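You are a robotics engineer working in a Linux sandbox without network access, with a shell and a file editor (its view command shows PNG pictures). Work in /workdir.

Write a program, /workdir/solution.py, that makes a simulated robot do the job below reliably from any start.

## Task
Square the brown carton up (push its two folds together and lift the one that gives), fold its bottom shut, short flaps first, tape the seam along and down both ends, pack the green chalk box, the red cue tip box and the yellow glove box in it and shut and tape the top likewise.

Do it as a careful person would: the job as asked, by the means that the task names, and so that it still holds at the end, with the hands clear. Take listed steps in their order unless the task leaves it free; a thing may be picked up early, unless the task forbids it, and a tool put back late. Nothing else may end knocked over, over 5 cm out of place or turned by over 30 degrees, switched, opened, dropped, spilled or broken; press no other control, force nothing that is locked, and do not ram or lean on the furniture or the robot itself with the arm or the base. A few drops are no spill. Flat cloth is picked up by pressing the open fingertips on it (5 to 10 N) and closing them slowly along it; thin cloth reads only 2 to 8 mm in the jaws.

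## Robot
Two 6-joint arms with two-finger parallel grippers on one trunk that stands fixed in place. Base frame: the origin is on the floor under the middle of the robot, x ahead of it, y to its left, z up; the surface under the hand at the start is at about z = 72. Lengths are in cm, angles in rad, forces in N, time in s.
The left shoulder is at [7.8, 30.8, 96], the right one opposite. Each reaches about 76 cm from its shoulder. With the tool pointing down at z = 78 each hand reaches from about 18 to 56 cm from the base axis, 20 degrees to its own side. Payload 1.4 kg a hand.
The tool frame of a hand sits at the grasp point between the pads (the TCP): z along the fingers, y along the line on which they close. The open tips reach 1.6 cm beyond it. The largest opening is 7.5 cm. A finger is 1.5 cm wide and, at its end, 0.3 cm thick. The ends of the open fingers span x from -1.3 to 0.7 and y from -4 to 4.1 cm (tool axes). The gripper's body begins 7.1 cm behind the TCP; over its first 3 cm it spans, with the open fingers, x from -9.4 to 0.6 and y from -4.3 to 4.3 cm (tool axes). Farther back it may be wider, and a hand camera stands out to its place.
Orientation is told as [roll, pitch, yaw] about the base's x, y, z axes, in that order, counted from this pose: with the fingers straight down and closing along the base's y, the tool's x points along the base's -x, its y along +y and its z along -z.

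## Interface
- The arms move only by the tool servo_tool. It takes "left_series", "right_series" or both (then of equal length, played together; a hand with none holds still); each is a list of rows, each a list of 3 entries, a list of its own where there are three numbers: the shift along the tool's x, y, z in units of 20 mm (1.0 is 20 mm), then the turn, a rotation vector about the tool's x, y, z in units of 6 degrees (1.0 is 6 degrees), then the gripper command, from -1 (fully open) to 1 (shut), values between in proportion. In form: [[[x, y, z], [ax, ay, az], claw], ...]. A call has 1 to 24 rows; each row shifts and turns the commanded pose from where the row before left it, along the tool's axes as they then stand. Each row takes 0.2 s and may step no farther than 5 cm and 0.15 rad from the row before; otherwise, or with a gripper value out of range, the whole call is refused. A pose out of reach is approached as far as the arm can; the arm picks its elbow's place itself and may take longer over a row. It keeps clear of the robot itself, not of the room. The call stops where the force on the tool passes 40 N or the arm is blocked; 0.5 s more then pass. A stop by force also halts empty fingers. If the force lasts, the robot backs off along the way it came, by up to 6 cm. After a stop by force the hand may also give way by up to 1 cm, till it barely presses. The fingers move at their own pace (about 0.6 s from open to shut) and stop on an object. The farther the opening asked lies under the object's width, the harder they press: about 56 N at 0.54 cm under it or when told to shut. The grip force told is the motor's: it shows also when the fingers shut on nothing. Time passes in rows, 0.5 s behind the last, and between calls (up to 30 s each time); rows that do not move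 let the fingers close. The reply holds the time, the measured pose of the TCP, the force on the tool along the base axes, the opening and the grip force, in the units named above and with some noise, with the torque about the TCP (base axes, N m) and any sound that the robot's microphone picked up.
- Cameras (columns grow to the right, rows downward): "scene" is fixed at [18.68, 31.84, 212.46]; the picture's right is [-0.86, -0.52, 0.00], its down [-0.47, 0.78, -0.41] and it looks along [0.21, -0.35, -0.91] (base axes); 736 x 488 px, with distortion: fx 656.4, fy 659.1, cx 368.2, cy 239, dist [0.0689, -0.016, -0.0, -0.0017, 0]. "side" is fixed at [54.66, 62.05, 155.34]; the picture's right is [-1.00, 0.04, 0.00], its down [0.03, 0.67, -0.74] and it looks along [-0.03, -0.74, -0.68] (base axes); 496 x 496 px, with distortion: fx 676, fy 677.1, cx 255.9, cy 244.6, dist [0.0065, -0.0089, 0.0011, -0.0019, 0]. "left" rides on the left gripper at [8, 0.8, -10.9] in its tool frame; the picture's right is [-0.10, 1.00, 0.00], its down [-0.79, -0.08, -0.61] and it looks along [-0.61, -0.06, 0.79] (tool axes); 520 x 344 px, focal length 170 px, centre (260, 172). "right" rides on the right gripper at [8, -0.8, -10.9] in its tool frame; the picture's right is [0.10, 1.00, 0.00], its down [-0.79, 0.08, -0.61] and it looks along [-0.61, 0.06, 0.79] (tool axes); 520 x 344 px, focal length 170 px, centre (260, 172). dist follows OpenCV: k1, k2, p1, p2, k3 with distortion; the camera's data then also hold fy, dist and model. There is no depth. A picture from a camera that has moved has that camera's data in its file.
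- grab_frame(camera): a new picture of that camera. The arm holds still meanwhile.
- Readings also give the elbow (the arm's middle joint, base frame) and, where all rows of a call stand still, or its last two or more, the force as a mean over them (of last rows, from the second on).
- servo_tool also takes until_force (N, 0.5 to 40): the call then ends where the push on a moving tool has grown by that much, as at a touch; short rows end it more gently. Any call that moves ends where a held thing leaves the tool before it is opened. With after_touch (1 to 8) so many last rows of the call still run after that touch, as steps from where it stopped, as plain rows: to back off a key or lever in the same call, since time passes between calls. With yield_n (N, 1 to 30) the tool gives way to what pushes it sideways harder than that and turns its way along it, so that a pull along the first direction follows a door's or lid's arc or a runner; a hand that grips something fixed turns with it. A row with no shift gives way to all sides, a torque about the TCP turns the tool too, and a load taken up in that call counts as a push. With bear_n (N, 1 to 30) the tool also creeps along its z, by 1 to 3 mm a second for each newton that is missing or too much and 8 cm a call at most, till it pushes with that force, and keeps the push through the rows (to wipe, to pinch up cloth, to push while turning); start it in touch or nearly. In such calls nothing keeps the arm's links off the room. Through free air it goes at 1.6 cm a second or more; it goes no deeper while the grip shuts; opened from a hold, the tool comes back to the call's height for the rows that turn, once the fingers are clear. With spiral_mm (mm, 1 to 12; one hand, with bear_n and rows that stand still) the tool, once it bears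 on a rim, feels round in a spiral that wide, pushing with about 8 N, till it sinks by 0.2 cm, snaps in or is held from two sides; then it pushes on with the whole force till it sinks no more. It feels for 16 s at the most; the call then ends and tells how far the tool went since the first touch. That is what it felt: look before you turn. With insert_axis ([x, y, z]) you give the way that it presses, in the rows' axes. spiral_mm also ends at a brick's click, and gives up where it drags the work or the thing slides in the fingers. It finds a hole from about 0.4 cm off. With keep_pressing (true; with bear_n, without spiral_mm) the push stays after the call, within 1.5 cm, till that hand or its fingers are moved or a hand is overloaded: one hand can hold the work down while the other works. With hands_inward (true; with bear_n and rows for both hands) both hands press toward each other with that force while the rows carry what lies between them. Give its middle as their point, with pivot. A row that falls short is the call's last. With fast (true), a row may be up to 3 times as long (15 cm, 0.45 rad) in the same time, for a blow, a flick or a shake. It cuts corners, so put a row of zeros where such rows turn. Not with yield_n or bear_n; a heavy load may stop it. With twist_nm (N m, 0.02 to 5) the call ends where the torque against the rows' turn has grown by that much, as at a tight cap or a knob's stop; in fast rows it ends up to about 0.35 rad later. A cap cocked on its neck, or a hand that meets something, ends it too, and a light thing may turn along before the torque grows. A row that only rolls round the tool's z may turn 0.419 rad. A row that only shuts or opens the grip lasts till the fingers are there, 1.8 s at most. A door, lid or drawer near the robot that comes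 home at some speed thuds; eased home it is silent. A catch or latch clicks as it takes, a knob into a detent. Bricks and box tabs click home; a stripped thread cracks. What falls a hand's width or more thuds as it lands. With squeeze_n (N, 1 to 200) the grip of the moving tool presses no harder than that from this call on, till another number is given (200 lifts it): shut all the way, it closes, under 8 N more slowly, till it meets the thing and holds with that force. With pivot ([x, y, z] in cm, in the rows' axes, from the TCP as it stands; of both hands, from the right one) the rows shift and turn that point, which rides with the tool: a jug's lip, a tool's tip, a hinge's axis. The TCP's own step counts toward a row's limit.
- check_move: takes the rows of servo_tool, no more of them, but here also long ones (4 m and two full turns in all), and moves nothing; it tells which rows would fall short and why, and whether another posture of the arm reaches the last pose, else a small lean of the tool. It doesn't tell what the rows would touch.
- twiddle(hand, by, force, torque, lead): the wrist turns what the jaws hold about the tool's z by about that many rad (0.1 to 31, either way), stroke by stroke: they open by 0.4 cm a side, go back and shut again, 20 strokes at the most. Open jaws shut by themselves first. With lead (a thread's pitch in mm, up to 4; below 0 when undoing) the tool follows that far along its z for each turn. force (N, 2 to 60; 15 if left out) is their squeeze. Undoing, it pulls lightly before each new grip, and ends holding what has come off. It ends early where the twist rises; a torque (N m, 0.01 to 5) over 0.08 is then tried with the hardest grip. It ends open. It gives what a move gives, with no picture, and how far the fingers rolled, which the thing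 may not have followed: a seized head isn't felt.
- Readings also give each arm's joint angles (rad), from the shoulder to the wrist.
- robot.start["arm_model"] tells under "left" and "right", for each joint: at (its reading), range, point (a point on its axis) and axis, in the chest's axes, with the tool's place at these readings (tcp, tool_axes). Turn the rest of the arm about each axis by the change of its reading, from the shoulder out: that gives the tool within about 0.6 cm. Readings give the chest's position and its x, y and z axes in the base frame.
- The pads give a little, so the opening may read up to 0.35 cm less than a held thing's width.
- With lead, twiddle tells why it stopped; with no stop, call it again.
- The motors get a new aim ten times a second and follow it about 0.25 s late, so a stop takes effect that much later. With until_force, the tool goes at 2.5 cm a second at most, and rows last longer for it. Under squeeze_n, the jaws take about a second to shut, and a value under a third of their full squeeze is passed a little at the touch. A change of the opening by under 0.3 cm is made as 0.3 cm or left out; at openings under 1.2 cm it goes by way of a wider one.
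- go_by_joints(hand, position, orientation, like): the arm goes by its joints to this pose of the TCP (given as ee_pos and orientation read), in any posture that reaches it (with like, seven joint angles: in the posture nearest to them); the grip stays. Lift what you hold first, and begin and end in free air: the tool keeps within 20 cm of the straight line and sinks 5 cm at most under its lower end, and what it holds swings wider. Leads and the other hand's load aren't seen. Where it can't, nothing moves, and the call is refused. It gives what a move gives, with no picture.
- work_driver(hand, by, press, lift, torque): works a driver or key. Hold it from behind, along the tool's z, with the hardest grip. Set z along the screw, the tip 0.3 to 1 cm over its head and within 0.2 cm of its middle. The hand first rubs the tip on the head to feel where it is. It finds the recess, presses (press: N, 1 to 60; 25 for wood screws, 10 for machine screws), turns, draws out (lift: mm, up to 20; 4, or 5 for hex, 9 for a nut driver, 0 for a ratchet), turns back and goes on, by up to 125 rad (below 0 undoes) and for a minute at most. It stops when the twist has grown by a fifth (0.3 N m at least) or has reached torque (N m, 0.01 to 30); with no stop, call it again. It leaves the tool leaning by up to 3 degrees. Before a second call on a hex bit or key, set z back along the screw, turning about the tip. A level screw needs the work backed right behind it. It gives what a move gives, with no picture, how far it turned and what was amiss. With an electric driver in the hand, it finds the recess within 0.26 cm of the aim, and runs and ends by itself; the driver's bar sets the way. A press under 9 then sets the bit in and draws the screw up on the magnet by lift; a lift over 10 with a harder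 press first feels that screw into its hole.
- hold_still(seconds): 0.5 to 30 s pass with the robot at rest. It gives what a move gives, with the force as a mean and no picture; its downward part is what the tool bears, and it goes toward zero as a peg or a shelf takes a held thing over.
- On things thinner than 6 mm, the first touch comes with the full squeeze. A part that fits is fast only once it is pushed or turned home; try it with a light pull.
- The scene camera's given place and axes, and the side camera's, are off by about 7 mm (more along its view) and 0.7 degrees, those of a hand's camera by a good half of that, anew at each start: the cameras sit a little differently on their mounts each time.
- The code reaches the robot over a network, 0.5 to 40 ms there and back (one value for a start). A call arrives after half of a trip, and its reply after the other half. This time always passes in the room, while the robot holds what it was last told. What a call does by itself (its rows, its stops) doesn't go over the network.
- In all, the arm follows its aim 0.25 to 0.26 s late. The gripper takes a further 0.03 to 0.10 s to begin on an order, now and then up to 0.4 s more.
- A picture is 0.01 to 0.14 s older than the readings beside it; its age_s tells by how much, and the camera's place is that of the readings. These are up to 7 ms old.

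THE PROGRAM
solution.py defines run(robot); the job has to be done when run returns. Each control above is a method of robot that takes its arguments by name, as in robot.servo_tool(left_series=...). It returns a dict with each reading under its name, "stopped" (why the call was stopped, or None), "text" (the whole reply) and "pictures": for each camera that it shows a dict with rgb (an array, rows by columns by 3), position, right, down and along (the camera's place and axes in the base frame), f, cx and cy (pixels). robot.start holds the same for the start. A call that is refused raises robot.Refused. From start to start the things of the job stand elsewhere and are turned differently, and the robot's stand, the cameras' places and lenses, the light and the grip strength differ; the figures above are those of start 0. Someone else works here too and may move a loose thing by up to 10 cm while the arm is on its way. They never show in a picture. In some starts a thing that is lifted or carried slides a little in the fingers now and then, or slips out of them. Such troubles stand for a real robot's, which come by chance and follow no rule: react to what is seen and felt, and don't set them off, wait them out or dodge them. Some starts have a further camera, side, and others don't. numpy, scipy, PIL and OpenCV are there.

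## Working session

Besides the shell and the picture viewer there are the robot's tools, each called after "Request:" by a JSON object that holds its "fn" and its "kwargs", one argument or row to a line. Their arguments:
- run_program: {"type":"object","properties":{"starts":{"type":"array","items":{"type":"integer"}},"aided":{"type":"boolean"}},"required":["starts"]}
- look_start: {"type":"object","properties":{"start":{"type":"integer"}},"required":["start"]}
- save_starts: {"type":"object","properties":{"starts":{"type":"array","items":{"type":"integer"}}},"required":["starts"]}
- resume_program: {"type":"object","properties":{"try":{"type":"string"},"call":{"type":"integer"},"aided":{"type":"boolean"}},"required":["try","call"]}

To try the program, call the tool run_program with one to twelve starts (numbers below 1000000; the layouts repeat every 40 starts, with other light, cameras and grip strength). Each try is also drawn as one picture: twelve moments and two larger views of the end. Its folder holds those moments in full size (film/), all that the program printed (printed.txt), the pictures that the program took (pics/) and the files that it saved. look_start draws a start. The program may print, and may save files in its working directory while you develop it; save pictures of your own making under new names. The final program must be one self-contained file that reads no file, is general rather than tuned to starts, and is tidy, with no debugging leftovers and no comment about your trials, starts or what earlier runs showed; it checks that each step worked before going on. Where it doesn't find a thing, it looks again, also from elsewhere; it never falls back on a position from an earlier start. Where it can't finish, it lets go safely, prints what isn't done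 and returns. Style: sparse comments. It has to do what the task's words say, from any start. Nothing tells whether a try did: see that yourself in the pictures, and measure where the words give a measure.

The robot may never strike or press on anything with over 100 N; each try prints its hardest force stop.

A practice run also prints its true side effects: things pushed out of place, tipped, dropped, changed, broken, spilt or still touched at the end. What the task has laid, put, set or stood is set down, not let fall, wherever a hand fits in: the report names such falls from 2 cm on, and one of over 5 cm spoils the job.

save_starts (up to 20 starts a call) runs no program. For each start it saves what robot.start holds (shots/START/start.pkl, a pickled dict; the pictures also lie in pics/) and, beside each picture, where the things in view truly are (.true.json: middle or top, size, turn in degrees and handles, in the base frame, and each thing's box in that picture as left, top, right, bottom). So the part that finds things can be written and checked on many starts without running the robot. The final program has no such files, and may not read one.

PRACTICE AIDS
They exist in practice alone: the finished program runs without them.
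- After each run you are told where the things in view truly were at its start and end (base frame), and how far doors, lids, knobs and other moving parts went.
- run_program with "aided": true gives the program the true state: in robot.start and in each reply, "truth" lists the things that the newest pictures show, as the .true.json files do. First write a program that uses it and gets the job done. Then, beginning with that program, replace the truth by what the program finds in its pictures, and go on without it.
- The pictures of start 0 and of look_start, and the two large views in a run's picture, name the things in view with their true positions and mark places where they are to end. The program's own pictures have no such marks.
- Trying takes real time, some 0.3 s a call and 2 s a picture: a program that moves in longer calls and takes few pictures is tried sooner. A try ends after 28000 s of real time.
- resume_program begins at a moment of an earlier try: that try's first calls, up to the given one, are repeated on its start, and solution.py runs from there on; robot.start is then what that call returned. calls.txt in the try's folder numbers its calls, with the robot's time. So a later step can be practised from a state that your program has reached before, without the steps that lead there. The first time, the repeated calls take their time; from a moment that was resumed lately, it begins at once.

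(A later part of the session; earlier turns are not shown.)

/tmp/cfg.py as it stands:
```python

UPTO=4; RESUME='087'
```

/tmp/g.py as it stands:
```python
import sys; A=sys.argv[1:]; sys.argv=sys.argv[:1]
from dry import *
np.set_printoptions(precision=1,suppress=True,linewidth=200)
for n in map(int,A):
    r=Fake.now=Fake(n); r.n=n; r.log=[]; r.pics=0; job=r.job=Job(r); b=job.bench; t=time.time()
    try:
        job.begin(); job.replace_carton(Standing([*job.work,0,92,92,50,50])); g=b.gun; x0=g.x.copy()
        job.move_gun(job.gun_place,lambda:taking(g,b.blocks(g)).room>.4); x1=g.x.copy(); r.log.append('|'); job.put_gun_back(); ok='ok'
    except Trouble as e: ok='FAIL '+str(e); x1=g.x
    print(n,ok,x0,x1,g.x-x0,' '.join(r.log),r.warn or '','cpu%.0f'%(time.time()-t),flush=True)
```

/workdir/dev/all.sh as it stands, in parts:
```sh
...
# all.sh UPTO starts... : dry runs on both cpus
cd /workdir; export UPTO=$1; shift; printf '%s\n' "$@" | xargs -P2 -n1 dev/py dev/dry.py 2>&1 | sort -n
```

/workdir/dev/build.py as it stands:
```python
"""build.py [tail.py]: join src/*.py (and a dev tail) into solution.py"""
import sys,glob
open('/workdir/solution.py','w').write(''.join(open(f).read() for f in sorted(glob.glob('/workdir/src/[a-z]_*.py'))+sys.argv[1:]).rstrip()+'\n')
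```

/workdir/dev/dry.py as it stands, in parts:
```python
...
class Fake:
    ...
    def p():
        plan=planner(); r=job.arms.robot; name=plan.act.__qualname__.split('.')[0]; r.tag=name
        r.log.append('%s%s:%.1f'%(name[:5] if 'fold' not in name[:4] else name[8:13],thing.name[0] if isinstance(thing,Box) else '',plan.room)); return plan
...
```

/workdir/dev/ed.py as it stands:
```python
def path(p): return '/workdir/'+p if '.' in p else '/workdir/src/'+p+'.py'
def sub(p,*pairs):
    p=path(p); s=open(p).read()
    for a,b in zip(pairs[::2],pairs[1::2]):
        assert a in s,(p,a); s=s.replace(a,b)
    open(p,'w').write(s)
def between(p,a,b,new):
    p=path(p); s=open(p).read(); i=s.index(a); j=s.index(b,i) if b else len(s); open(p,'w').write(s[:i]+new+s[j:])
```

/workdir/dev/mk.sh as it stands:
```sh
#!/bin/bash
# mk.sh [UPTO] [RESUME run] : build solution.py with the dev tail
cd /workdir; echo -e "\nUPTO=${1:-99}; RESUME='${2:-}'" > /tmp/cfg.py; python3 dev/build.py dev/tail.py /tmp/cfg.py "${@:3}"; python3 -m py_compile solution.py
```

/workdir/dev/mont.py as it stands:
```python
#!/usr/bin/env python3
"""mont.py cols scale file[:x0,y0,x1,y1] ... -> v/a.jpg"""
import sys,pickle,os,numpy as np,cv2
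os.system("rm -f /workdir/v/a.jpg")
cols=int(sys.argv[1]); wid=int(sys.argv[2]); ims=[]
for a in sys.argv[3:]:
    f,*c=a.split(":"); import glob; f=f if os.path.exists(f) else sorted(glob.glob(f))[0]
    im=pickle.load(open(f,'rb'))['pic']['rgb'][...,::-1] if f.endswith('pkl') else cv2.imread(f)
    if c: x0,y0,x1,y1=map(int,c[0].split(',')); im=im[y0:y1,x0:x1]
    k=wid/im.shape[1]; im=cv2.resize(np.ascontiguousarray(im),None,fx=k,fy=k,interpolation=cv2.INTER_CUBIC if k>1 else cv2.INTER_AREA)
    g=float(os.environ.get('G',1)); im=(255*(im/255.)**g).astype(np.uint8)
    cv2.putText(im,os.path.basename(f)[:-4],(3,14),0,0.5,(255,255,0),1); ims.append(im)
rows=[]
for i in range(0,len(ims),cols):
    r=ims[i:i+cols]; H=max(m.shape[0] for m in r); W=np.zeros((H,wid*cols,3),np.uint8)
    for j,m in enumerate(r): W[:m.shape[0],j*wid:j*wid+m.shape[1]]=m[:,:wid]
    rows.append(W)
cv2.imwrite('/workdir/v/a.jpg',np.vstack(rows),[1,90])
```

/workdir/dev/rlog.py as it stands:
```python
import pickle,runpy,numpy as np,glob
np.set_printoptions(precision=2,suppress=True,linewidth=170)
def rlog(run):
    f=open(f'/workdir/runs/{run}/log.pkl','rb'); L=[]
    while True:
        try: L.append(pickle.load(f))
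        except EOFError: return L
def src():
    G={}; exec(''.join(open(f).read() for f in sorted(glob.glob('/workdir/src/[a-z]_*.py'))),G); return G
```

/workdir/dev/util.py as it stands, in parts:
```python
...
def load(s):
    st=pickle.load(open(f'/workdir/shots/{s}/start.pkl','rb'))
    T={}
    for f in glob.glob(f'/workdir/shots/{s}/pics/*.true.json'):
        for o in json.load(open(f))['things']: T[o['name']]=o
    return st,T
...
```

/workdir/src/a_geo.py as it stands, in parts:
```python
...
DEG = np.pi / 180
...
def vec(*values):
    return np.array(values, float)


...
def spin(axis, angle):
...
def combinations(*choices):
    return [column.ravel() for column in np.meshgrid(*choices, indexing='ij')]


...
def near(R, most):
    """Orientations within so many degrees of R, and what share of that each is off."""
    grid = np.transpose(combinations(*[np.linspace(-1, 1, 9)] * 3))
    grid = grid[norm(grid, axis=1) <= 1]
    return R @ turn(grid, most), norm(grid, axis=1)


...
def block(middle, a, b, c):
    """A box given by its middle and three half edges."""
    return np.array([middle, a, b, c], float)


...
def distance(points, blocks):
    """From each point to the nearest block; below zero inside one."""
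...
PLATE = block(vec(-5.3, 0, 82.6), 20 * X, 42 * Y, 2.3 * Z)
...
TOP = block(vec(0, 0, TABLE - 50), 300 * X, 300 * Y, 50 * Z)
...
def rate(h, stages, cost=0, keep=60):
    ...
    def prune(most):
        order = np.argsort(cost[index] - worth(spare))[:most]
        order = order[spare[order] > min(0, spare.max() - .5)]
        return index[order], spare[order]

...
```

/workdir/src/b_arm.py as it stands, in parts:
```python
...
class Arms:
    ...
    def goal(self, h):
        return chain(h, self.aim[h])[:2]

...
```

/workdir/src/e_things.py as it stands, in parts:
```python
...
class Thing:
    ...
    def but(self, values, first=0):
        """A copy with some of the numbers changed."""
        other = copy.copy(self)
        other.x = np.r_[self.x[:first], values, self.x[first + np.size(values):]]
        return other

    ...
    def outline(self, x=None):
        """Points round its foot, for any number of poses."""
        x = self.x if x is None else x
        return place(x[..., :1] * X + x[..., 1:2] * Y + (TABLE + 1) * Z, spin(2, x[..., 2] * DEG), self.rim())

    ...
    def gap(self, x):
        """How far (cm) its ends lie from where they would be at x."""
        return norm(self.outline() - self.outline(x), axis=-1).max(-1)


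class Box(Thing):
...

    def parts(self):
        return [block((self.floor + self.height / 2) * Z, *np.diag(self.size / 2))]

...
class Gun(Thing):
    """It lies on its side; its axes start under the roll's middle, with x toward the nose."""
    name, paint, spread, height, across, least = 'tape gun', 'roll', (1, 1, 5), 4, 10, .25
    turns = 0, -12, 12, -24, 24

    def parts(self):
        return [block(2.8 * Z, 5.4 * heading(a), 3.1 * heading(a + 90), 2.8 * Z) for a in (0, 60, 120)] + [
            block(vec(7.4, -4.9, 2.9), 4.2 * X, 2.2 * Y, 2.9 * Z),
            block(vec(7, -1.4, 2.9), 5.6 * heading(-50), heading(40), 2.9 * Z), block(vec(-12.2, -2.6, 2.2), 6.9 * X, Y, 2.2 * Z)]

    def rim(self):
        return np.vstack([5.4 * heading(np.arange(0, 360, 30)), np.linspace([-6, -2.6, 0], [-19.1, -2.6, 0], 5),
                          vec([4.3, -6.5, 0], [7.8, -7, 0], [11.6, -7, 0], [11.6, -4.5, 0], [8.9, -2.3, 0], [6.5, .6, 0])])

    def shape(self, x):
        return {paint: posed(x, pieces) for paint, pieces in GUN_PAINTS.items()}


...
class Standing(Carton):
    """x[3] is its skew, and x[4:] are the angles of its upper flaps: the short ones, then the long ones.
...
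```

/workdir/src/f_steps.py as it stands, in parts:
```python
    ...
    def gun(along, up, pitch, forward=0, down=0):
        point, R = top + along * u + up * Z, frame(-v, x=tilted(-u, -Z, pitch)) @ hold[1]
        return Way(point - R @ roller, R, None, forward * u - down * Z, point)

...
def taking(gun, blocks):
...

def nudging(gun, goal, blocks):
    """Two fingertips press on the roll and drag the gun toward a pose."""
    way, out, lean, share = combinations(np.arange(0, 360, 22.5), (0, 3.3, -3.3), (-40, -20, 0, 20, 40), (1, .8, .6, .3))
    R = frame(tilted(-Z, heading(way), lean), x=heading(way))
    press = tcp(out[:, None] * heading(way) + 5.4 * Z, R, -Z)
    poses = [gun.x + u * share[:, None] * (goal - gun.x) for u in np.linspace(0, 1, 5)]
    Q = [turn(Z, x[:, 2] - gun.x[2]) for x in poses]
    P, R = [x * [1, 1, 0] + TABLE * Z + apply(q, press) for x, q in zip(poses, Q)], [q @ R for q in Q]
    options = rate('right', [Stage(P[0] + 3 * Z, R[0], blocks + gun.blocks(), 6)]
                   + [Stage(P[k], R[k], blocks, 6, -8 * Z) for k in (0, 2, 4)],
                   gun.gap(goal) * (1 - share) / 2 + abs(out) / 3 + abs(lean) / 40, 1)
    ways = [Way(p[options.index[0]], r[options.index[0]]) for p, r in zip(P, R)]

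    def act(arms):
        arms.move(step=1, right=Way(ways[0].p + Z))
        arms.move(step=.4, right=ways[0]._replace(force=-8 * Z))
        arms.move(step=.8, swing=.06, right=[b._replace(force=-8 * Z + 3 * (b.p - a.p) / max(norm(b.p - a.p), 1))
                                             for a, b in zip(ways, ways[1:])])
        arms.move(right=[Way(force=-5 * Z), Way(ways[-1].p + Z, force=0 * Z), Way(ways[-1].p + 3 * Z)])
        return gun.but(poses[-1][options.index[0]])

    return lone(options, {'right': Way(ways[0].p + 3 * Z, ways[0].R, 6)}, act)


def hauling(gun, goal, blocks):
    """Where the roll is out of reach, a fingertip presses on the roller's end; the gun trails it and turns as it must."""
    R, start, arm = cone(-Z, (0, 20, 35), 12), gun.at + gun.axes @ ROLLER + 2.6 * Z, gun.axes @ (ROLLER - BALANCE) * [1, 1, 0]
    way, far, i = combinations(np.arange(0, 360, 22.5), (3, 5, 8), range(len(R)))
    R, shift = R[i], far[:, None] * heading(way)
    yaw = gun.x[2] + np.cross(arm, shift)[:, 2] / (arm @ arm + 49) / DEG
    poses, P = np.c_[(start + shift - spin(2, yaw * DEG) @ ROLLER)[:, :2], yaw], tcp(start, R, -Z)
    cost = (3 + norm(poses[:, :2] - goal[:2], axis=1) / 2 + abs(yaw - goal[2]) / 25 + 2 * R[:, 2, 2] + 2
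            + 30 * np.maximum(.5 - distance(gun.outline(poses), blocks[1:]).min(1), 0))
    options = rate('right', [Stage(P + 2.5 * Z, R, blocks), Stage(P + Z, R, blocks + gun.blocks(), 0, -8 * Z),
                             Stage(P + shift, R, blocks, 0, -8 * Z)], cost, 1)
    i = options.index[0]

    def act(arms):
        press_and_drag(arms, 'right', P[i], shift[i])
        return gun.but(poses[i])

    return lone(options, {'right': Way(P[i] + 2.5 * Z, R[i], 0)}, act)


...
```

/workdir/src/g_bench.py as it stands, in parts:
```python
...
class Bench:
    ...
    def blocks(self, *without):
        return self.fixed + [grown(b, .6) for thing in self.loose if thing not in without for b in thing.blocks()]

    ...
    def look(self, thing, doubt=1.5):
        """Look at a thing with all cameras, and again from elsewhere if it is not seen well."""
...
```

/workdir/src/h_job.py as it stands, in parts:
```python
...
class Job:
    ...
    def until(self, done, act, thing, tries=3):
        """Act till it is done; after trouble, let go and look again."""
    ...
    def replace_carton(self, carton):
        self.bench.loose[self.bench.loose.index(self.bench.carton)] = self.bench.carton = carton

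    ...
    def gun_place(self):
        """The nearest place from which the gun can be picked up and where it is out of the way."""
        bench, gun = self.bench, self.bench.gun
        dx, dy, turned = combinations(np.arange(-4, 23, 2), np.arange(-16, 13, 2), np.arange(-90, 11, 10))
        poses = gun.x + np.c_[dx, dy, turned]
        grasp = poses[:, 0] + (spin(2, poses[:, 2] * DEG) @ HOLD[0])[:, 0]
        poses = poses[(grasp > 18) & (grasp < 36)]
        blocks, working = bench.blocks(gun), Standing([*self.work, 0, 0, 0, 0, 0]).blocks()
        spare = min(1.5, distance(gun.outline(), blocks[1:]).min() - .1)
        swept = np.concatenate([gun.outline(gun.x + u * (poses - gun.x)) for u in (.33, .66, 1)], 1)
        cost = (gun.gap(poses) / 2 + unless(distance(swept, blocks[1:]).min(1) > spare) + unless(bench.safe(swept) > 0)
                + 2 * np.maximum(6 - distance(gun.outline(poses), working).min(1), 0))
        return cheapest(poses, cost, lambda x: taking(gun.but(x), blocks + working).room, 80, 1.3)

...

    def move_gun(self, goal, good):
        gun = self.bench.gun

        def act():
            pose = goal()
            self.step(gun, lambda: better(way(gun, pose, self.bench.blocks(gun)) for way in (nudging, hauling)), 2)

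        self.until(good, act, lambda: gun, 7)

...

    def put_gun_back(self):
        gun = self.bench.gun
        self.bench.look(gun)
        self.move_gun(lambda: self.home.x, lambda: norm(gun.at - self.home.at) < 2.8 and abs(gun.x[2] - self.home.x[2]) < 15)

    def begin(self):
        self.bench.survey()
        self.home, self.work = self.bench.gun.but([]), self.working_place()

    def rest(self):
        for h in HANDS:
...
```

```bash
cd /workdir && dev/py - <<'E'
from ed import *
sub('dev/dry.py','''tent=[]
    if L:''','''tent=[]
    L=L or dict(yaw=-135,centre=b.corner+57*away+38*np.cross(away,Z))
    if L:''')
sub('f_steps','''    way, out, lean, share = combinations(np.arange(0, 360, 22.5), (0, 3.3, -3.3), (-40, -20, 0, 20, 40), (1, .8, .6, .3))
''','''    way, out, lean, share, turned = combinations(np.arange(0, 360, 22.5), (0, 3.3, -3.3), (-40, -20, 0, 20, 40),
                                                 (1, .85, .7, .5, .25), (1, .6, .2))
''','''    poses = [gun.x + u * share[:, None] * (goal - gun.x) for u in np.linspace(0, 1, 5)]
''','''    poses = [gun.x + u * np.c_[share, share, turned] * (goal - gun.x) for u in np.linspace(0, 1, 5)]
''','''                   gun.gap(goal) * (1 - share) / 2 + abs(out) / 3 + abs(lean) / 40, 1)''','''                   astray(gun, poses, goal, blocks) + abs(out) / 3 + abs(lean) / 40, 1)''',
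'''def nudging(''','''def astray(gun, poses, goal, blocks):
    """The cost of a way on which the gun meets things or does not come to the goal."""
    spare = np.min([distance(gun.outline(x), blocks[1:]).min(1) for x in poses], 0)
    return (norm(poses[-1][:, :2] - goal[:2], axis=1) / 2 + abs(poses[-1][:, 2] - goal[2]) / 12
            + 30 * np.maximum(min(.5, distance(gun.outline(), blocks[1:]).min() - .1) - spare, 0))


def nudging(''',
'''    cost = (3 + norm(poses[:, :2] - goal[:2], axis=1) / 2 + abs(yaw - goal[2]) / 25 + 2 * R[:, 2, 2] + 2
            + 30 * np.maximum(.5 - distance(gun.outline(poses), blocks[1:]).min(1), 0))
''','''    cost = astray(gun, [poses], goal, blocks) + 2 * R[:, 2, 2] + 4
''')
E
(dev/py /tmp/g.py 2 7 14 16 18 20 30 > /tmp/o1 & dev/py /tmp/g.py 13 22 32 35 0 1 > /tmp/o2; wait); cat /tmp/o1 /tmp/o2 | cut -c1-220
```

```text
2 ok [ 23.  -26.7 -45. ] [ 39.  -32.7 -45. ] [0. 0. 0.] nudgi:2.5 | nudgi:2.7  cpu2
7 ok [ 25.7 -50.9 -53. ] [ 31.7 -50.9 -83. ] [0. 0. 0.] nudgi:3.0 | nudgi:3.0  cpu2
14 FAIL it does not get there [  8.3 -39.3 -60. ] [  6.1 -36.9 -69.6] [-2.2  2.4 -9.6] hauli:2.5 hauli:2.5 hauli:2.5 hauli:2.5 hauli:2.3 hauli:2.5 hauli:2.5  cpu6
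16 ok [ 18.2 -46.  -40. ] [ 32.2 -46.  -70. ] [0. 0. 0.] nudgi:2.6 | nudgi:2.4  cpu3
18 ok [ 32.8 -43.3 -64. ] [ 32.8 -43.3 -64. ] [0. 0. 0.] |  cpu6
20 ok [ 14.9 -36.5 -51. ] [ 32.7 -37.9 -81. ] [ 2.7 -0.2  0. ] nudgi:0.4 nudgi:3.0 | nudgi:2.9 nudgi:2.8  cpu3
30 ok [ 11.8 -39.9 -43. ] [ 27.3 -35.2 -85.1] [ 2.3  1.5 -8.9] hauli:2.4 nudgi:1.2 | nudgi:2.2 nudgi:0.5 hauli:2.4  cpu4
13 ok [ 14.7 -32.7 -23. ] [ 28.4 -33.7 -82.4] [ 2.3 -0.2  0. ] hauli:2.4 nudgi:1.4 | nudgi:0.6 nudgi:3.0 nudgi:2.2  cpu3
22 ok [ 23.6 -35.1 -23. ] [ 33.6 -43.1 -73. ] [0. 0. 0.] nudgi:2.7 | nudgi:2.7  cpu2
32 ok [ 20.3 -40.8 -69. ] [ 32.3 -38.8 -69. ] [0. 0. 0.] nudgi:2.2 | nudgi:2.2  cpu2
35 ok [ 12.4 -37.3 -45. ] [  29.6  -42.6 -126.1] [ 2.3  0.7 -9.5] hauli:2.4 nudgi:2.6 | nudgi:1.8 nudgi:1.9 hauli:2.4 hauli:2.4  cpu4
0 ok [ 21.3 -49.8 -21. ] [  33.3  -57.8 -101. ] [0. 0. 0.] nudgi:3.0 | nudgi:2.8  cpu2
1 ok [ 25.2 -48.1 -46. ] [ 29.2 -48.1 -86. ] [0. 0. 0.] nudgi:3.0 | nudgi:3.0  cpu11
```

```bash
cd /workdir && dev/py - <<'E'
from ed import *
sub('f_steps','''def astray(gun, poses, goal, blocks):''','''def astray(gun, poses, goal, blocks, degrees=12):''',
'abs(poses[-1][:, 2] - goal[2]) / 12','abs(poses[-1][:, 2] - goal[2]) / degrees',
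'''    cost = astray(gun, [poses], goal, blocks) + 2 * R[:, 2, 2] + 4
''','''    cost = astray(gun, [poses], goal, blocks, 12 if norm(gun.x[:2] - goal[:2]) < 8 else 80) + 2 * R[:, 2, 2] + 4
''')
E
cat > /tmp/g2.py <<'E'
import sys; A=sys.argv[1:]; sys.argv=sys.argv[:1]
from dry import *
np.set_printoptions(precision=1,suppress=True,linewidth=200)
n=int(A[0]); r=Fake.now=Fake(n); r.n=n; r.log=[]; r.pics=0; job=r.job=Job(r); b=job.bench
job.begin(); job.replace_carton(Standing([*job.work,0,92,92,50,50])); g=b.gun; x0=g.x.copy()
st=Job.step
def step(j,th,p,*a): st(j,th,p,*a); print(r.log[-1],th.x)
Job.step=step
print(job.gun_place(),job.work)
try: job.move_gun(job.gun_place,lambda:taking(g,b.blocks(g)).room>.4); print('back'); job.put_gun_back()
except Trouble as e: print(e)
print(g.x-x0)
E
dev/py /tmp/g2.py 14
```

```text
[ 24.3 -35.3 -90. ] [ 36.9  -8.6 125. ]
hauli:2.5 [  9.6 -37.9 -43.8]
hauli:2.4 [ 11.8 -39.2 -29. ]
hauli:2.4 [ 14.7 -43.3 -34.2]
nudgi:0.6 [ 16.2 -42.3 -48.2]Traceback (most recent call last):
  File "/tmp/g2.py", line 10, in <module>
    try: job.move_gun(job.gun_place,lambda:taking(g,b.blocks(g)).room>.4); print('back'); job.put_gun_back()
         ~~~~~~~~~~~~^^^^^^^^^^^^^^^^^^^^^^^^^^^^^^^^^^^^^^^^^^^^^^^^^^^^
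  File "<string>", line 2088, in move_gun
  File "<string>", line 1883, in until
  File "<string>", line 2086, in act
  File "/tmp/g2.py", line 7, in step
    def step(j,th,p,*a): st(j,th,p,*a); print(r.log[-1],th.x)
                         ~~^^^^^^^^^^^
  File "<string>", line 1871, in step
  File "/workdir/dev/dry.py", line 53, in perform
    return f(job,thing,p)
  File "<string>", line 1854, in perform
  File "/workdir/dev/dry.py", line 51, in p
    plan=planner(); r=job.arms.robot; name=plan.act.__qualname__.split('.')[0]; r.tag=name
  File "<string>", line 2086, in <lambda>
  File "<string>", line 1058, in better
  File "<string>", line 2086, in <genexpr>
  File "<string>", line 1535, in nudging
IndexError: index 0 is out of bounds for axis 0 with size 0
```

```bash
cd /workdir && dev/py - <<'E'
from ed import *
sub('a_geo','min(0, spare.max() - .5)]','min(0, spare[order].max() - .5)]')
E
dev/py /tmp/g2.py 14
```

```text
[ 24.3 -35.3 -90. ] [ 36.9  -8.6 125. ]
hauli:2.5 [  9.6 -37.9 -43.8]
hauli:2.4 [ 11.8 -39.2 -29. ]
hauli:2.4 [ 14.7 -43.3 -34.2]
nudgi:0.6 [ 16.2 -42.3 -48.2]
hauli:2.4 [ 15.4 -39.4 -44.5]
hauli:2.4 [ 13.5 -42.3 -71. ]
hauli:2.2 [ 15.3 -36.5 -52.6]
it does not get there
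[7.  2.8 7.4]
```

```bash
cd /workdir && cat > /tmp/t.py <<'E'
from dry import *
for y in (-32,-36,-39,-42,-45,-48):
    s=''
    for x in (12,14,15,16,17,18,20):
        g=Gun([x,y,-50]); p=nudging(g,g.x+[8,0,0],[TOP,block(vec(200,0,0),X,Y,Z)]); s+=' %5.1f/%.1f'%(p.room,p.cost)
    print(y,s)
E
dev/py /tmp/t.py
```

```text
-32   -2.5/2.1  -0.5/2.1   0.5/2.1   1.0/1.6   2.0/1.6   3.0/1.6   1.7/0.5
-36   -2.5/2.1  -0.5/2.1   0.5/2.1   1.0/1.6   2.0/1.6   3.0/1.6   2.6/1.1
-39   -1.8/2.1  -0.5/2.1   0.5/2.1   1.2/1.1   1.6/1.1   2.1/1.1   1.5/0.0
-42    0.2/2.1   0.5/1.1   1.2/1.1   1.8/1.1   2.5/1.1   2.6/1.1   1.9/0.0
-45    2.6/1.1   2.6/1.1   2.6/1.1   2.6/1.1   2.6/1.1   1.9/0.0   2.5/0.0
-48    2.4/0.0   2.6/0.0   2.6/0.0   2.6/0.0   2.6/0.0   2.6/0.0   2.6/0.0
```

```bash
cd /workdir && dev/py - <<'E'
from ed import *
sub('h_job','''        bench, gun = self.bench, self.bench.gun
        dx, dy, turned = combinations(np.arange(-4, 23, 2)''','''        bench, gun = self.bench, self.bench.gun
        if gun.x[0] < 18:
            return gun.x + 9 * X
        dx, dy, turned = combinations(np.arange(-4, 23, 2)''',
'''        gun = self.bench.gun
        self.bench.look(gun)
        self.move_gun(lambda: self.home.x, lambda: norm(gun.at - self.home.at) < 2.8 and abs(gun.x[2] - self.home.x[2]) < 15)
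''','''        """Under the plate it can hardly be turned, so it is lined up in front of that first."""
        gun, home = self.bench.gun, self.home
        before = vec(max(home.x[0], 20), *home.x[1:])
        self.bench.look(gun)
        self.move_gun(lambda: home.x if gun.gap(before) < 3.5 or gun.x[0] < 17 else before,
                      lambda: norm(gun.middle - home.middle) < 3 and abs(gun.x[2] - home.x[2]) < 15)
''')
sub('e_things','''    turns = 0, -12, 12, -24, 24
''','''    turns = 0, -12, 12, -24, 24

    @property
    def middle(self):
        return self.at + self.axes @ vec(-3.7, -.9, 0)
''')
E
dev/py /tmp/g2.py 14; (dev/py /tmp/g.py 20 30 > /tmp/o1 & dev/py /tmp/g.py 13 35  > /tmp/o2; wait); cat /tmp/o1 /tmp/o2 | cut -c1-220
```

```text
[ 17.3 -39.3 -60. ] [ 36.9  -8.6 125. ]
hauli:2.1 [ 11.1 -40.6 -33.9]
hauli:2.4 [ 14.1 -44.4 -31.3]
hauli:2.4 [ 15.3 -46.8 -37.5]
hauli:2.4 [ 15.1 -48.3 -47.2]
hauli:2.4 [ 15.4 -46.8 -38. ]
hauli:2.4 [ 15.2 -48.3 -47.7]
hauli:2.4 [ 15.5 -46.7 -38.6]
it does not get there
[ 7.2 -7.4 21.4]
20 ok [ 14.9 -36.5 -51. ] [ 30.1 -40.4 -85.9] [ 2.  -0.2  0. ] hauli:2.4 nudgi:3.0 | nudgi:2.2 nudgi:2.1  cpu3
30 FAIL it does not get there [ 11.8 -39.9 -43. ] [ 14.2 -37.7 -44.9] [ 2.4  2.2 -1.9] hauli:2.4 nudgi:1.2 nudgi:0.4 nudgi:0.5 | nudgi:1.0 nudgi:1.1 hauli:2.4 hauli:2.4 hauli:2.4 hauli:2.4 hauli:2.4  cpu6
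13 ok [ 14.7 -32.7 -23. ] [ 28.4 -33.4 -97.2] [ 2.3 -0.1  0. ] hauli:2.5 nudgi:1.2 nudgi:2.5 | nudgi:2.1 nudgi:2.3  cpu4
35 FAIL it does not get there [ 12.4 -37.3 -45. ] [ 16.7 -37.2 -45.1] [ 4.3  0.  -0.1] hauli:2.4 nudgi:1.1 nudgi:3.0 | nudgi:1.7 nudgi:3.0 nudgi:1.9 hauli:2.5 hauli:2.4 hauli:2.5 hauli:2.4  cpu6
```

```bash
cd /workdir && dev/py - <<'E'
from ed import *
between('f_steps','def astray(','def nudging(','''def astray(gun, poses, goal, blocks, degrees=20):
    """The cost of a way on which the gun meets things or does not come to the goal."""
    spare = np.min([distance(gun.outline(x), blocks[1:]).min(1) for x in poses], 0)
    return (norm(gun.middle(poses[-1]) - gun.middle(goal), axis=1) / 2 + ((poses[-1][:, 2] - goal[2]) / degrees) ** 2
            + 30 * np.maximum(min(.5, distance(gun.outline(), blocks[1:]).min() - .1) - spare, 0))


''')
sub('f_steps','12 if norm(gun.x[:2] - goal[:2]) < 8 else 80) + 2 * R[:, 2, 2] + 4','20 if goal[0] < gun.x[0] else 60) + 2 * R[:, 2, 2] + 4')
sub('e_things','''    @property
    def middle(self):
        return self.at + self.axes @ vec(-3.7, -.9, 0)
''','''    @staticmethod
    def middle(x):
        return x[..., :2] + (spin(2, x[..., 2] * DEG) @ vec(-3.7, -.9, 0))[..., :2]
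''')
between('h_job','    def put_gun_back(','    def begin(','''    def put_gun_back(self):
        """Under the plate it can hardly be turned, so it is lined up in front of that first."""
        gun, home = self.bench.gun, self.home.x
        before = vec(max(home[0], 20), *home[1:])
        self.bench.look(gun)
        with suppress(Trouble):
            self.move_gun(lambda: home if gun.gap(before) < 3.5 or gun.x[0] < 18 else before, lambda: gun.near(home, 2.5, 13), 3)
        self.move_gun(lambda: home, lambda: gun.near(home, 4.2, 22), 4)

''')
sub('h_job','def move_gun(self, goal, good):','def move_gun(self, goal, good, tries=7):','self.until(good, act, lambda: gun, 7)','self.until(good, act, lambda: gun, tries)')
sub('e_things','''    def parts(self):
        return [block(2.8 * Z''','''    def near(self, x, far, turned):
        return norm(self.middle(self.x) - self.middle(x)) < far and abs(self.x[2] - x[2]) < turned

    def parts(self):
        return [block(2.8 * Z''')
sub('/../tmp/g2.py','def step(j,th,p,*a): st(','def step(j,th,p,*a): print("   ",["%.1f/%.1f"%(q.room,q.cost) for q in (w(th,job.gun_place() if "|" not in r.log else x0,b.blocks(th)) for w in (nudging,hauling))],end=" "); st(',"print('back')","print('back'); r.log.append('|')",'print(g.x-x0)','print(g.middle(g.x)-g.middle(x0),g.x-x0)')
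E
dev/py /tmp/g2.py 14;  dev/py /tmp/g2.py 30
```

```text
[ 17.3 -39.3 -60. ] [ 36.9  -8.6 125. ]
    ['-3.0/1.6', '2.5/6.3'] hauli:2.5 [ 10.  -39.8 -43.7]
    ['-2.4/3.8', '2.4/5.8'] hauli:2.4 [ 12.1 -41.1 -28.8]
    ['-1.0/23.6', '2.4/5.8'] hauli:2.4 [ 14.2 -45.1 -39.7]
    ['2.6/43.2', '2.4/6.1'] hauli:2.4 [ 15.2 -47.8 -44.7]
    ['2.1/54.3', '2.4/6.7'] hauli:2.4 [ 14.4 -48.5 -54.7]
    ['2.6/30.9', '2.4/6.2'] hauli:2.4 [ 15.5 -48.9 -45.1]
    ['1.4/41.7', '2.4/6.9'] hauli:2.4 [ 15.2 -46.6 -37.8]
it does not get there
[ 6.  -8.5] [ 6.9 -7.3 22.2]
[ 20.8 -39.9 -43. ] [ 40.3  -4.2 140. ]
    ['-1.7/4.3', '2.4/5.6'] hauli:2.4 [ 15.6 -42.3 -19.4]
    ['1.2/2.5', '2.4/4.7'] nudgi:1.2 [ 21.9 -42.3 -19.4]
    ['0.4/4.4', '2.4/7.8'] nudgi:0.4 [ 23.9 -40.3 -73.4]
    ['0.5/0.5', '2.4/7.0'] nudgi:0.5 [  22.2  -45.4 -133.4]
back
    ['1.1/2.9', '2.4/20.0'] nudgi:1.0 [ 20.  -39.9 -43. ]
    ['1.1/3.1', '2.4/5.6'] nudgi:1.1 [ 15.9 -39.9 -43. ]
    ['0.1/2.6', '2.4/3.8'] hauli:2.4 [ 14.4 -38.5 -49.5]
[2.9 1.8] [ 2.6  1.5 -6.5]
```

```bash
cd /workdir && python3 dev/mont.py 1 900 shots/14/pics/*scene.png; dev/py - <<'E'
import util
st,T=util.load(14); print({k:(v['centre'],v.get('yaw')) for k,v in T.items() if 'centre' in v and 'carton ' not in k[5:]})
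E
```

```text
{'brown carton': ([37.5, -13.4, 72.2], -143.0), 'green chalk box': ([41.9, 12.6, 73.4], 80.0), 'red cue tip box': ([59.5, -14.0, 73.5], -167.0), 'yellow glove box': ([53.7, 6.5, 73.7], 69.0), 'carton leaflet': ([43.7, -42.6, 85.3], -143.0), 'red tape gun': ([5.7, -36.5, 74.9], -60.0)}
```

View /workdir/v/a.jpg

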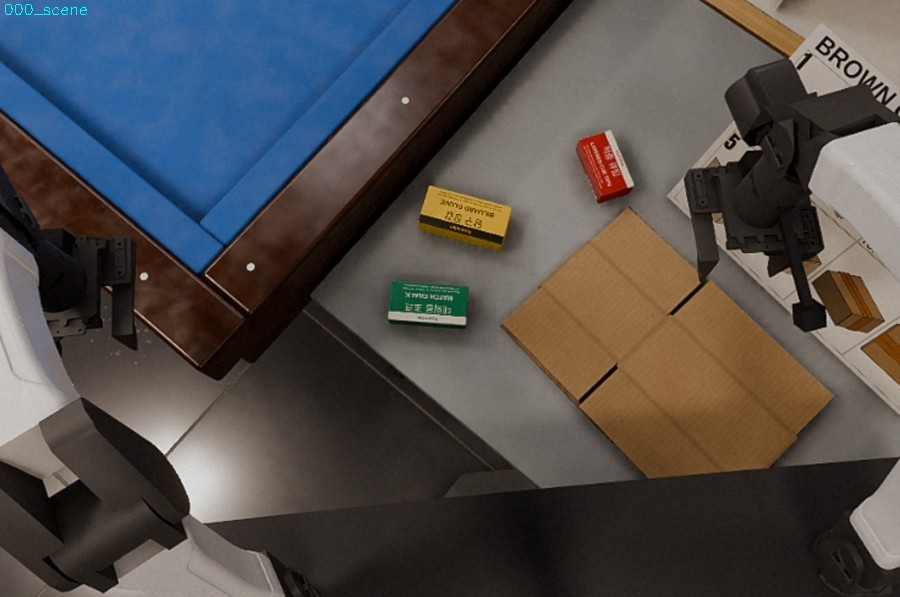

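```bash
cd /workdir && dev/py - <<'E'
from ed import *
sub('h_job','''        if gun.x[0] < 18:
            return gun.x + 9 * X
''','')
E
dev/py /tmp/g2.py 14;  dev/py /tmp/g2.py 30
```

```text
[ 24.3 -35.3 -90. ] [ 36.9  -8.6 125. ]
    ['-4.0/6.8', '2.5/11.5'] hauli:2.5 [  8.7 -37.3 -51.9]
    ['-4.5/3.8', '2.4/9.6'] hauli:2.4 [  9.8 -42.2 -57. ]
    ['-1.0/8.0', '2.4/10.0'] hauli:2.4 [  8.8 -40.1 -62.3]
    ['-2.2/9.1', '2.4/10.2'] hauli:2.4 [ 10.1 -38.5 -46.3]
    ['-3.5/1.1', '2.4/9.7'] hauli:2.4 [ 11.5 -43.3 -52.9]
    ['0.2/8.3', '2.4/10.3'] hauli:2.4 [ 10.3 -41.1 -57.6]
    ['-1.8/10.0', '2.4/10.0'] hauli:2.4 [  9.3 -38.9 -62.9]
it does not get there
[1.1 0.5] [ 1.   0.4 -2.9]
[  21.8  -43.9 -113. ] [ 40.3  -4.2 140. ]
    ['-1.7/2.1', '2.4/9.1'] hauli:2.4 [ 15.3 -47.2 -45.1]
    ['1.2/1.6', '2.4/11.7'] nudgi:1.2 [ 27.3 -35.2 -85.1]
back
    ['2.2/6.1', '2.4/14.0'] nudgi:1.5 [ 20.  -39.9 -43. ]
    ['1.1/3.1', '2.4/5.6'] nudgi:1.1 [ 15.9 -39.9 -43. ]
    ['0.1/2.6', '2.4/3.8'] hauli:2.4 [ 14.4 -38.5 -49.5]
[2.9 1.8] [ 2.6  1.5 -6.5]
```

```bash
cd /workdir && dev/py - <<'E'
from ed import *
sub('f_steps','''    cost = astray(gun, [poses], goal, blocks, 20 if goal[0] < gun.x[0] else 60) + 2 * R[:, 2, 2] + 4
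''','''    under = np.maximum(3 - (abs(poses[:, :2] - PLATE[0, :2]) - PLATE[1:3].sum(0)[:2]).max(1), 0) * (goal[0] > gun.x[0] + 4)
    cost = astray(gun, [poses], goal, blocks) + 2 * under + 2 * R[:, 2, 2] + 4
''','def astray(gun, poses, goal, blocks, degrees=20):','def astray(gun, poses, goal, blocks):','/ degrees) ** 2','/ 20) ** 2')
E
dev/py /tmp/g2.py 14;  (dev/py /tmp/g.py 20 30 > /tmp/o1 & dev/py /tmp/g.py 13 35  > /tmp/o2; wait); cat /tmp/o1 /tmp/o2 | cut -c1-220
```

```text
[ 24.3 -35.3 -90. ] [ 36.9  -8.6 125. ]
    ['-4.0/6.8', '2.4/17.0'] hauli:2.4 [ 10.8 -45.4 -44.8]
    ['0.5/9.1', '2.4/18.0'] nudgi:0.5 [ 13.8 -42.9 -74.8]
    ['0.7/6.2', '2.4/11.9'] nudgi:0.7 [ 15.8 -41.9 -92.8]
    ['1.0/1.1', '2.5/4.2'] nudgi:1.0 [ 21.8 -37.9 -92.8]
    ['2.0/0.0', '2.5/2.7'] nudgi:2.0 [ 23.8 -35.9 -92.8]
    ['2.6/0.0', '1.4/3.3'] nudgi:2.6 [ 23.8 -35.9 -92.8]
    ['2.6/0.0', '1.4/3.3'] nudgi:2.6 [ 23.8 -35.9 -92.8]
it does not get there
[17.4  4.4] [ 15.5   3.4 -32.8]
20 ok [ 14.9 -36.5 -51. ] [ 32.7 -37.9 -81. ] [1.9 0.  0. ] nudgi:0.4 nudgi:3.0 | nudgi:2.7 nudgi:2.7 nudgi:2.1  cpu4
30 ok [ 11.8 -39.9 -43. ] [ 26.1 -37.2 -95.6] [ 2.6  1.5 -6.5] hauli:2.4 nudgi:0.3 nudgi:3.0 | nudgi:0.7 nudgi:1.1 hauli:2.4  cpu5
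13 ok [ 14.7 -32.7 -23. ] [ 28.4 -33.7 -82.4] [ 0.8  0.8 -6.8] hauli:2.4 nudgi:1.4 | nudgi:1.7 nudgi:2.6 hauli:2.4  cpu4
35 ok [ 12.4 -37.3 -45. ] [  29.6  -42.6 -126.1] [ 3.1  1.  -6.7] hauli:2.4 nudgi:2.6 | nudgi:2.3 nudgi:2.1 hauli:2.4  cpu4
```

```bash
cd /workdir && cat > /tmp/t.py <<'E'
from dry import *
n=14; r=Fake.now=Fake(n); r.n=n; r.log=[]; r.pics=0; job=r.job=Job(r); b=job.bench
job.begin(); job.replace_carton(Standing([*job.work,0,92,92,50,50])); g=b.gun; bl=b.blocks(g)
for yaw in (-80,-90,-100,-110,-120,-135):
  print(yaw)
  for y in (-40,-37,-34,-31,-28):
    print('  ',y,' '.join('%5.1f(%4.1f)'%(taking(g.but([x,y,yaw]),bl).room,distance(g.but([x,y,yaw]).outline(),bl[1:]).min()) for x in (22,24,26,28,30,32)))
E
dev/py /tmp/t.py
```

```text
-80
   -40  -4.4(-0.2)  -3.7(-1.7)  -6.4(-2.2) -10.4(-2.6) -13.7(-2.8) -17.1(-2.8)
   -37  -4.4( 1.2)  -3.7(-0.4)  -1.7(-1.9)  -3.6(-2.3)  -7.0(-2.7) -10.4(-2.7)
   -34  -4.4( 2.2)  -3.7( 1.1)  -1.7(-0.0)  -2.6(-1.2)  -4.3(-1.9)  -3.6(-2.3)
   -31  -4.4( 4.5)  -3.7( 3.3)  -2.4( 2.2)  -4.1( 1.1)  -3.4(-0.1)  -4.9(-1.2)
   -28  -4.4( 6.9)  -3.7( 5.7)  -3.9( 4.5)  -3.6( 3.3)  -5.2( 2.2)  -5.9( 0.9)
-90
   -40  -2.7( 0.3)  -0.8(-0.8)  -0.6(-1.8)  -5.2(-2.3)  -8.6(-2.7) -12.0(-2.8)
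   -37  -2.7( 2.4)  -0.8( 1.0)  -2.3(-0.7)  -3.9(-1.7)  -3.4(-2.1)  -5.2(-2.5)
   -34  -2.7( 3.9)  -2.2( 2.7)  -3.9( 1.6)  -3.5( 0.5)  -4.3(-0.7)  -5.9(-1.7)
   -31  -5.1( 6.2)  -3.8( 5.0)  -3.7( 3.9)  -4.5( 2.7)  -5.7( 1.1)  -8.5(-0.5)
   -28  -5.1( 6.0)  -3.9( 4.3)  -4.7( 2.7)  -5.7( 1.1)  -8.7(-0.6) -11.0(-0.3)
-100
   -40  -0.7( 0.6)  -1.6(-0.6)  -3.2(-1.7)  -4.2(-2.1)  -4.6(-2.5)  -8.0(-2.9)
   -37  -1.7( 2.8)  -3.4( 1.7)  -4.0( 0.6)  -4.0(-0.6)  -6.1(-1.7)  -6.0(-2.1)
   -34  -5.6( 5.1)  -4.0( 4.0)  -4.3( 2.8)  -6.3( 1.7)  -6.3( 0.0) -11.2(-0.6)
   -31 -10.2( 4.9)  -4.5( 3.2)  -6.6( 1.6)  -6.5(-0.1) -11.4( 0.1) -10.4(-0.6)
   -28 -10.2( 3.1)  -6.8( 1.5)  -6.7(-0.1) -11.7( 0.2) -10.6(-0.5) -10.8(-0.4)
-110
   -40  -2.3( 0.4)  -3.9(-0.7)  -3.6(-1.7)  -4.4(-2.1)  -7.1(-2.6)  -8.2(-2.8)
   -37  -4.4( 2.7)  -3.8( 1.6)  -4.7( 0.4)  -6.8(-0.7)  -8.0(-1.7) -11.7(-2.1)
   -34 -10.0( 4.1)  -8.7( 2.4)  -6.6( 0.8)  -8.2(-0.8) -11.5( 0.2) -11.6(-0.7)
   -31 -12.3( 2.4)  -8.7( 0.7)  -8.5(-0.7) -11.2( 0.1) -11.7(-0.1) -10.3(-0.5)
   -28 -12.3( 0.6)  -8.7(-0.6) -11.0( 0.1) -11.9(-0.0) -10.4(-0.5) -11.0( 0.5)
-120
   -40  -4.2( 0.5)  -3.8(-0.7)  -4.4(-1.7)  -3.9(-2.1)  -8.4(-2.5)  -8.2(-2.8)
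   -37  -6.7( 2.7)  -6.1( 1.6)  -6.8( 0.5)  -8.8(-0.7) -10.9(-1.7) -11.9(-2.1)
   -34 -12.3( 2.0) -12.3( 0.4)  -9.0(-0.4) -10.6( 0.1) -12.1(-0.0) -10.6(-0.7)
   -31 -12.3( 0.3) -12.3(-0.3) -10.4( 0.0) -12.2( 0.0) -10.8(-0.3) -10.6( 0.3)
   -28 -12.3(-0.2) -12.3(-0.1) -12.2( 0.1) -11.0(-0.4) -10.5( 0.4)  -7.3(-0.7)
-135
   -40  -8.9( 0.5)  -5.8(-0.6)  -5.8(-1.7)  -5.2(-2.1)  -4.3(-2.5)  -7.6(-2.8)
   -37 -12.3( 1.6) -12.3(-0.0) -10.0(-0.7)  -8.4(-0.7)  -7.0(-1.7)  -5.7(-2.1)
   -34 -12.3(-0.1) -12.3( 0.2) -10.0(-0.2) -11.8( 0.1) -12.3(-0.5)  -8.8(-0.7)
   -31 -12.3( 0.2) -12.3(-0.3) -11.6( 0.3) -11.5(-0.3)  -9.9( 0.3)  -8.4(-0.4)
   -28 -12.3(-0.3) -12.3( 0.4) -11.7(-0.4)  -9.8( 0.4)  -6.9(-0.4)  -9.6( 0.5)
```

```bash
cd /workdir && dev/mk.sh 6 082
```

```text
(no output)
```

Request:
{"fn": "resume_program", "kwargs": {
  "try": "082_start11",
  "call": 315,
  "aided": true
}}

```text
start 11: the program ran to its end; ended at 885 s after 189 calls; force stops 0; side effects: none; picture: runs/090_start11/film.png
truly, at the start (base frame, cm): brown carton middle [42.1, -15.2, 72.2], turned -135.0 degrees; green chalk box middle [47.4, 15.3, 73.4], turned -54.0 degrees; brown carton inside top [38.9, -12.0, 79.8], turned -135.0 degrees; red cue tip box middle [55.6, 9.1, 73.5], turned 52.0 degrees; yellow glove box middle [67.4, -4.5, 73.7], turned -157.0 degrees; brown carton back wall middle [31.5, -25.8, 73.1], turned to 178.0 degrees (shut 90.0, open 0.0); brown carton back bottom flap middle [25.2, -19.5, 73.1], turned to 0.0 degrees (shut 90.0, open 0.0); brown carton front bottom flap middle [35.8, -8.9, 72.2], turned to 0.0 degrees (shut 90.0, open 0.0); brown carton left wall middle [44.6, -12.7, 72.8], turned to 2.0 degrees (shut 90.0, open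 0.0); brown carton back top flap middle [37.8, -32.1, 73.1], turned to 0.0 degrees (shut 90.0, open 0.0); brown carton left bottom flap middle [38.6, -6.7, 72.8], turned to 0.0 degrees (shut 90.0, open 0.0); brown carton front top flap middle [48.4, -21.5, 72.2], turned to 0.0 degrees (shut 90.0, open 0.0); brown carton left top flap middle [50.6, -18.7, 72.8], turned to 0.0 degrees (shut 90.0, open 0.0); red tape gun middle [12.6, -38.8, 74.9], turned -45.0 degrees; carton leaflet middle [60.7, -44.5, 85.3], turned -135.0 degrees
truly, at the end (base frame, cm): brown carton middle [43.8, -9.5, 77.2], turned 143.0 degrees; green chalk box middle [47.4, 15.3, 73.4], turned -54.0 degrees; brown carton inside top [48.3, -3.3, 72.8], turned 143.0 degrees; red cue tip box middle [55.6, 9.1, 73.5], turned 52.0 degrees; yellow glove box middle [67.6, -4.8, 73.7], turned -154.0 degrees; brown carton front top flap middle [43.8, -9.4, 86.1], turned to 2.1 degrees (shut 90.0, open 0.0); brown carton right top flap middle [39.1, 3.5, 85.7], turned to -0.0 degrees (shut 90.0, open 0.0); brown carton back top flap middle [52.3, 3.2, 86.1], turned to 1.3 degrees (shut 90.0, open 0.0); brown carton right wall middle [39.1, 3.5, 77.2], turned to 87.5 degrees (shut 90.0, open 0.0); brown carton back wall middle [52.4, 3.2, 77.2], turned to 92.5 degrees (shut 90.0, open 0.0); brown carton right bottom flap middle [42.2, 1.4, 72.6], turned to 90.0 degrees (shut 90.0, open 0.0); brown carton left top flap middle [57.0, -9.7, 85.7], turned to 1.1 degrees (shut 90.0, open 0.0); brown carton back bottom flap middle [50.1, 0.2, 72.2], turned to 90.3 degrees (shut 90.0, open 0.0); brown carton front bottom flap middle [46.0, -6.4, 72.2], turned to 90.2 degrees (shut 90.0, open 0.0); brown carton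 left wall middle [57.1, -9.8, 77.2], turned to 87.5 degrees (shut 90.0, open 0.0); brown carton left bottom flap middle [53.9, -7.6, 72.6], turned to 90.0 degrees (shut 90.0, open 0.0)
truly, parts that move: brown carton back wall turns from 90 (shut) to 0 (open) degrees: 178 at the start, 45 to 178 on the way, 92.5 at the end; brown carton back bottom flap turns from 90 (shut) to 0 (open) degrees: 0 at the start, -4 to 90.3 on the way, 90.3 at the end; brown carton front bottom flap turns from 90 (shut) to 0 (open) degrees: 0 at the start, -1.8 to 90.3 on the way, 90.2 at the end; brown carton left wall turns from 90 (shut) to 0 (open) degrees: 2 at the start, 2 to 135 on the way, 87.5 at the end; brown carton back top flap turns from 90 (shut) to 0 (open) degrees: 0 at the start, -2.3 to 10.3 on the way, 1.3 at the end; brown carton left bottom flap turns from 90 (shut) to 0 (open) degrees: 0 at the start, -1.4 to 151.7 on the way, 90 at the end; brown carton front top flap turns from 90 (shut) to 0 (open) degrees: 0 at the start, -0.1 to 12.7 on the way, 2.1 at the end; brown carton left top flap turns from 90 (shut) to 0 (open) degrees: 0 at the start, 0 to 1.5 on the way, 1.1 at the end
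Trouble: right hand out of reach, approached as far as the arm can: row 1 (row 1: the arm would meet the other arm; short by 1.7 cm and 0.017 rad)
Trouble: right hand out of reach, approached as far as the arm can: row 1 (row 1: the arm would meet the other arm; short by 1.9 cm and 0.0 rad)
Trouble: right hand out of reach, approached as far as the arm can: row 1 (row 1: the arm would meet the other arm; short by 1.5 cm and 0.035 rad)
END t885
```

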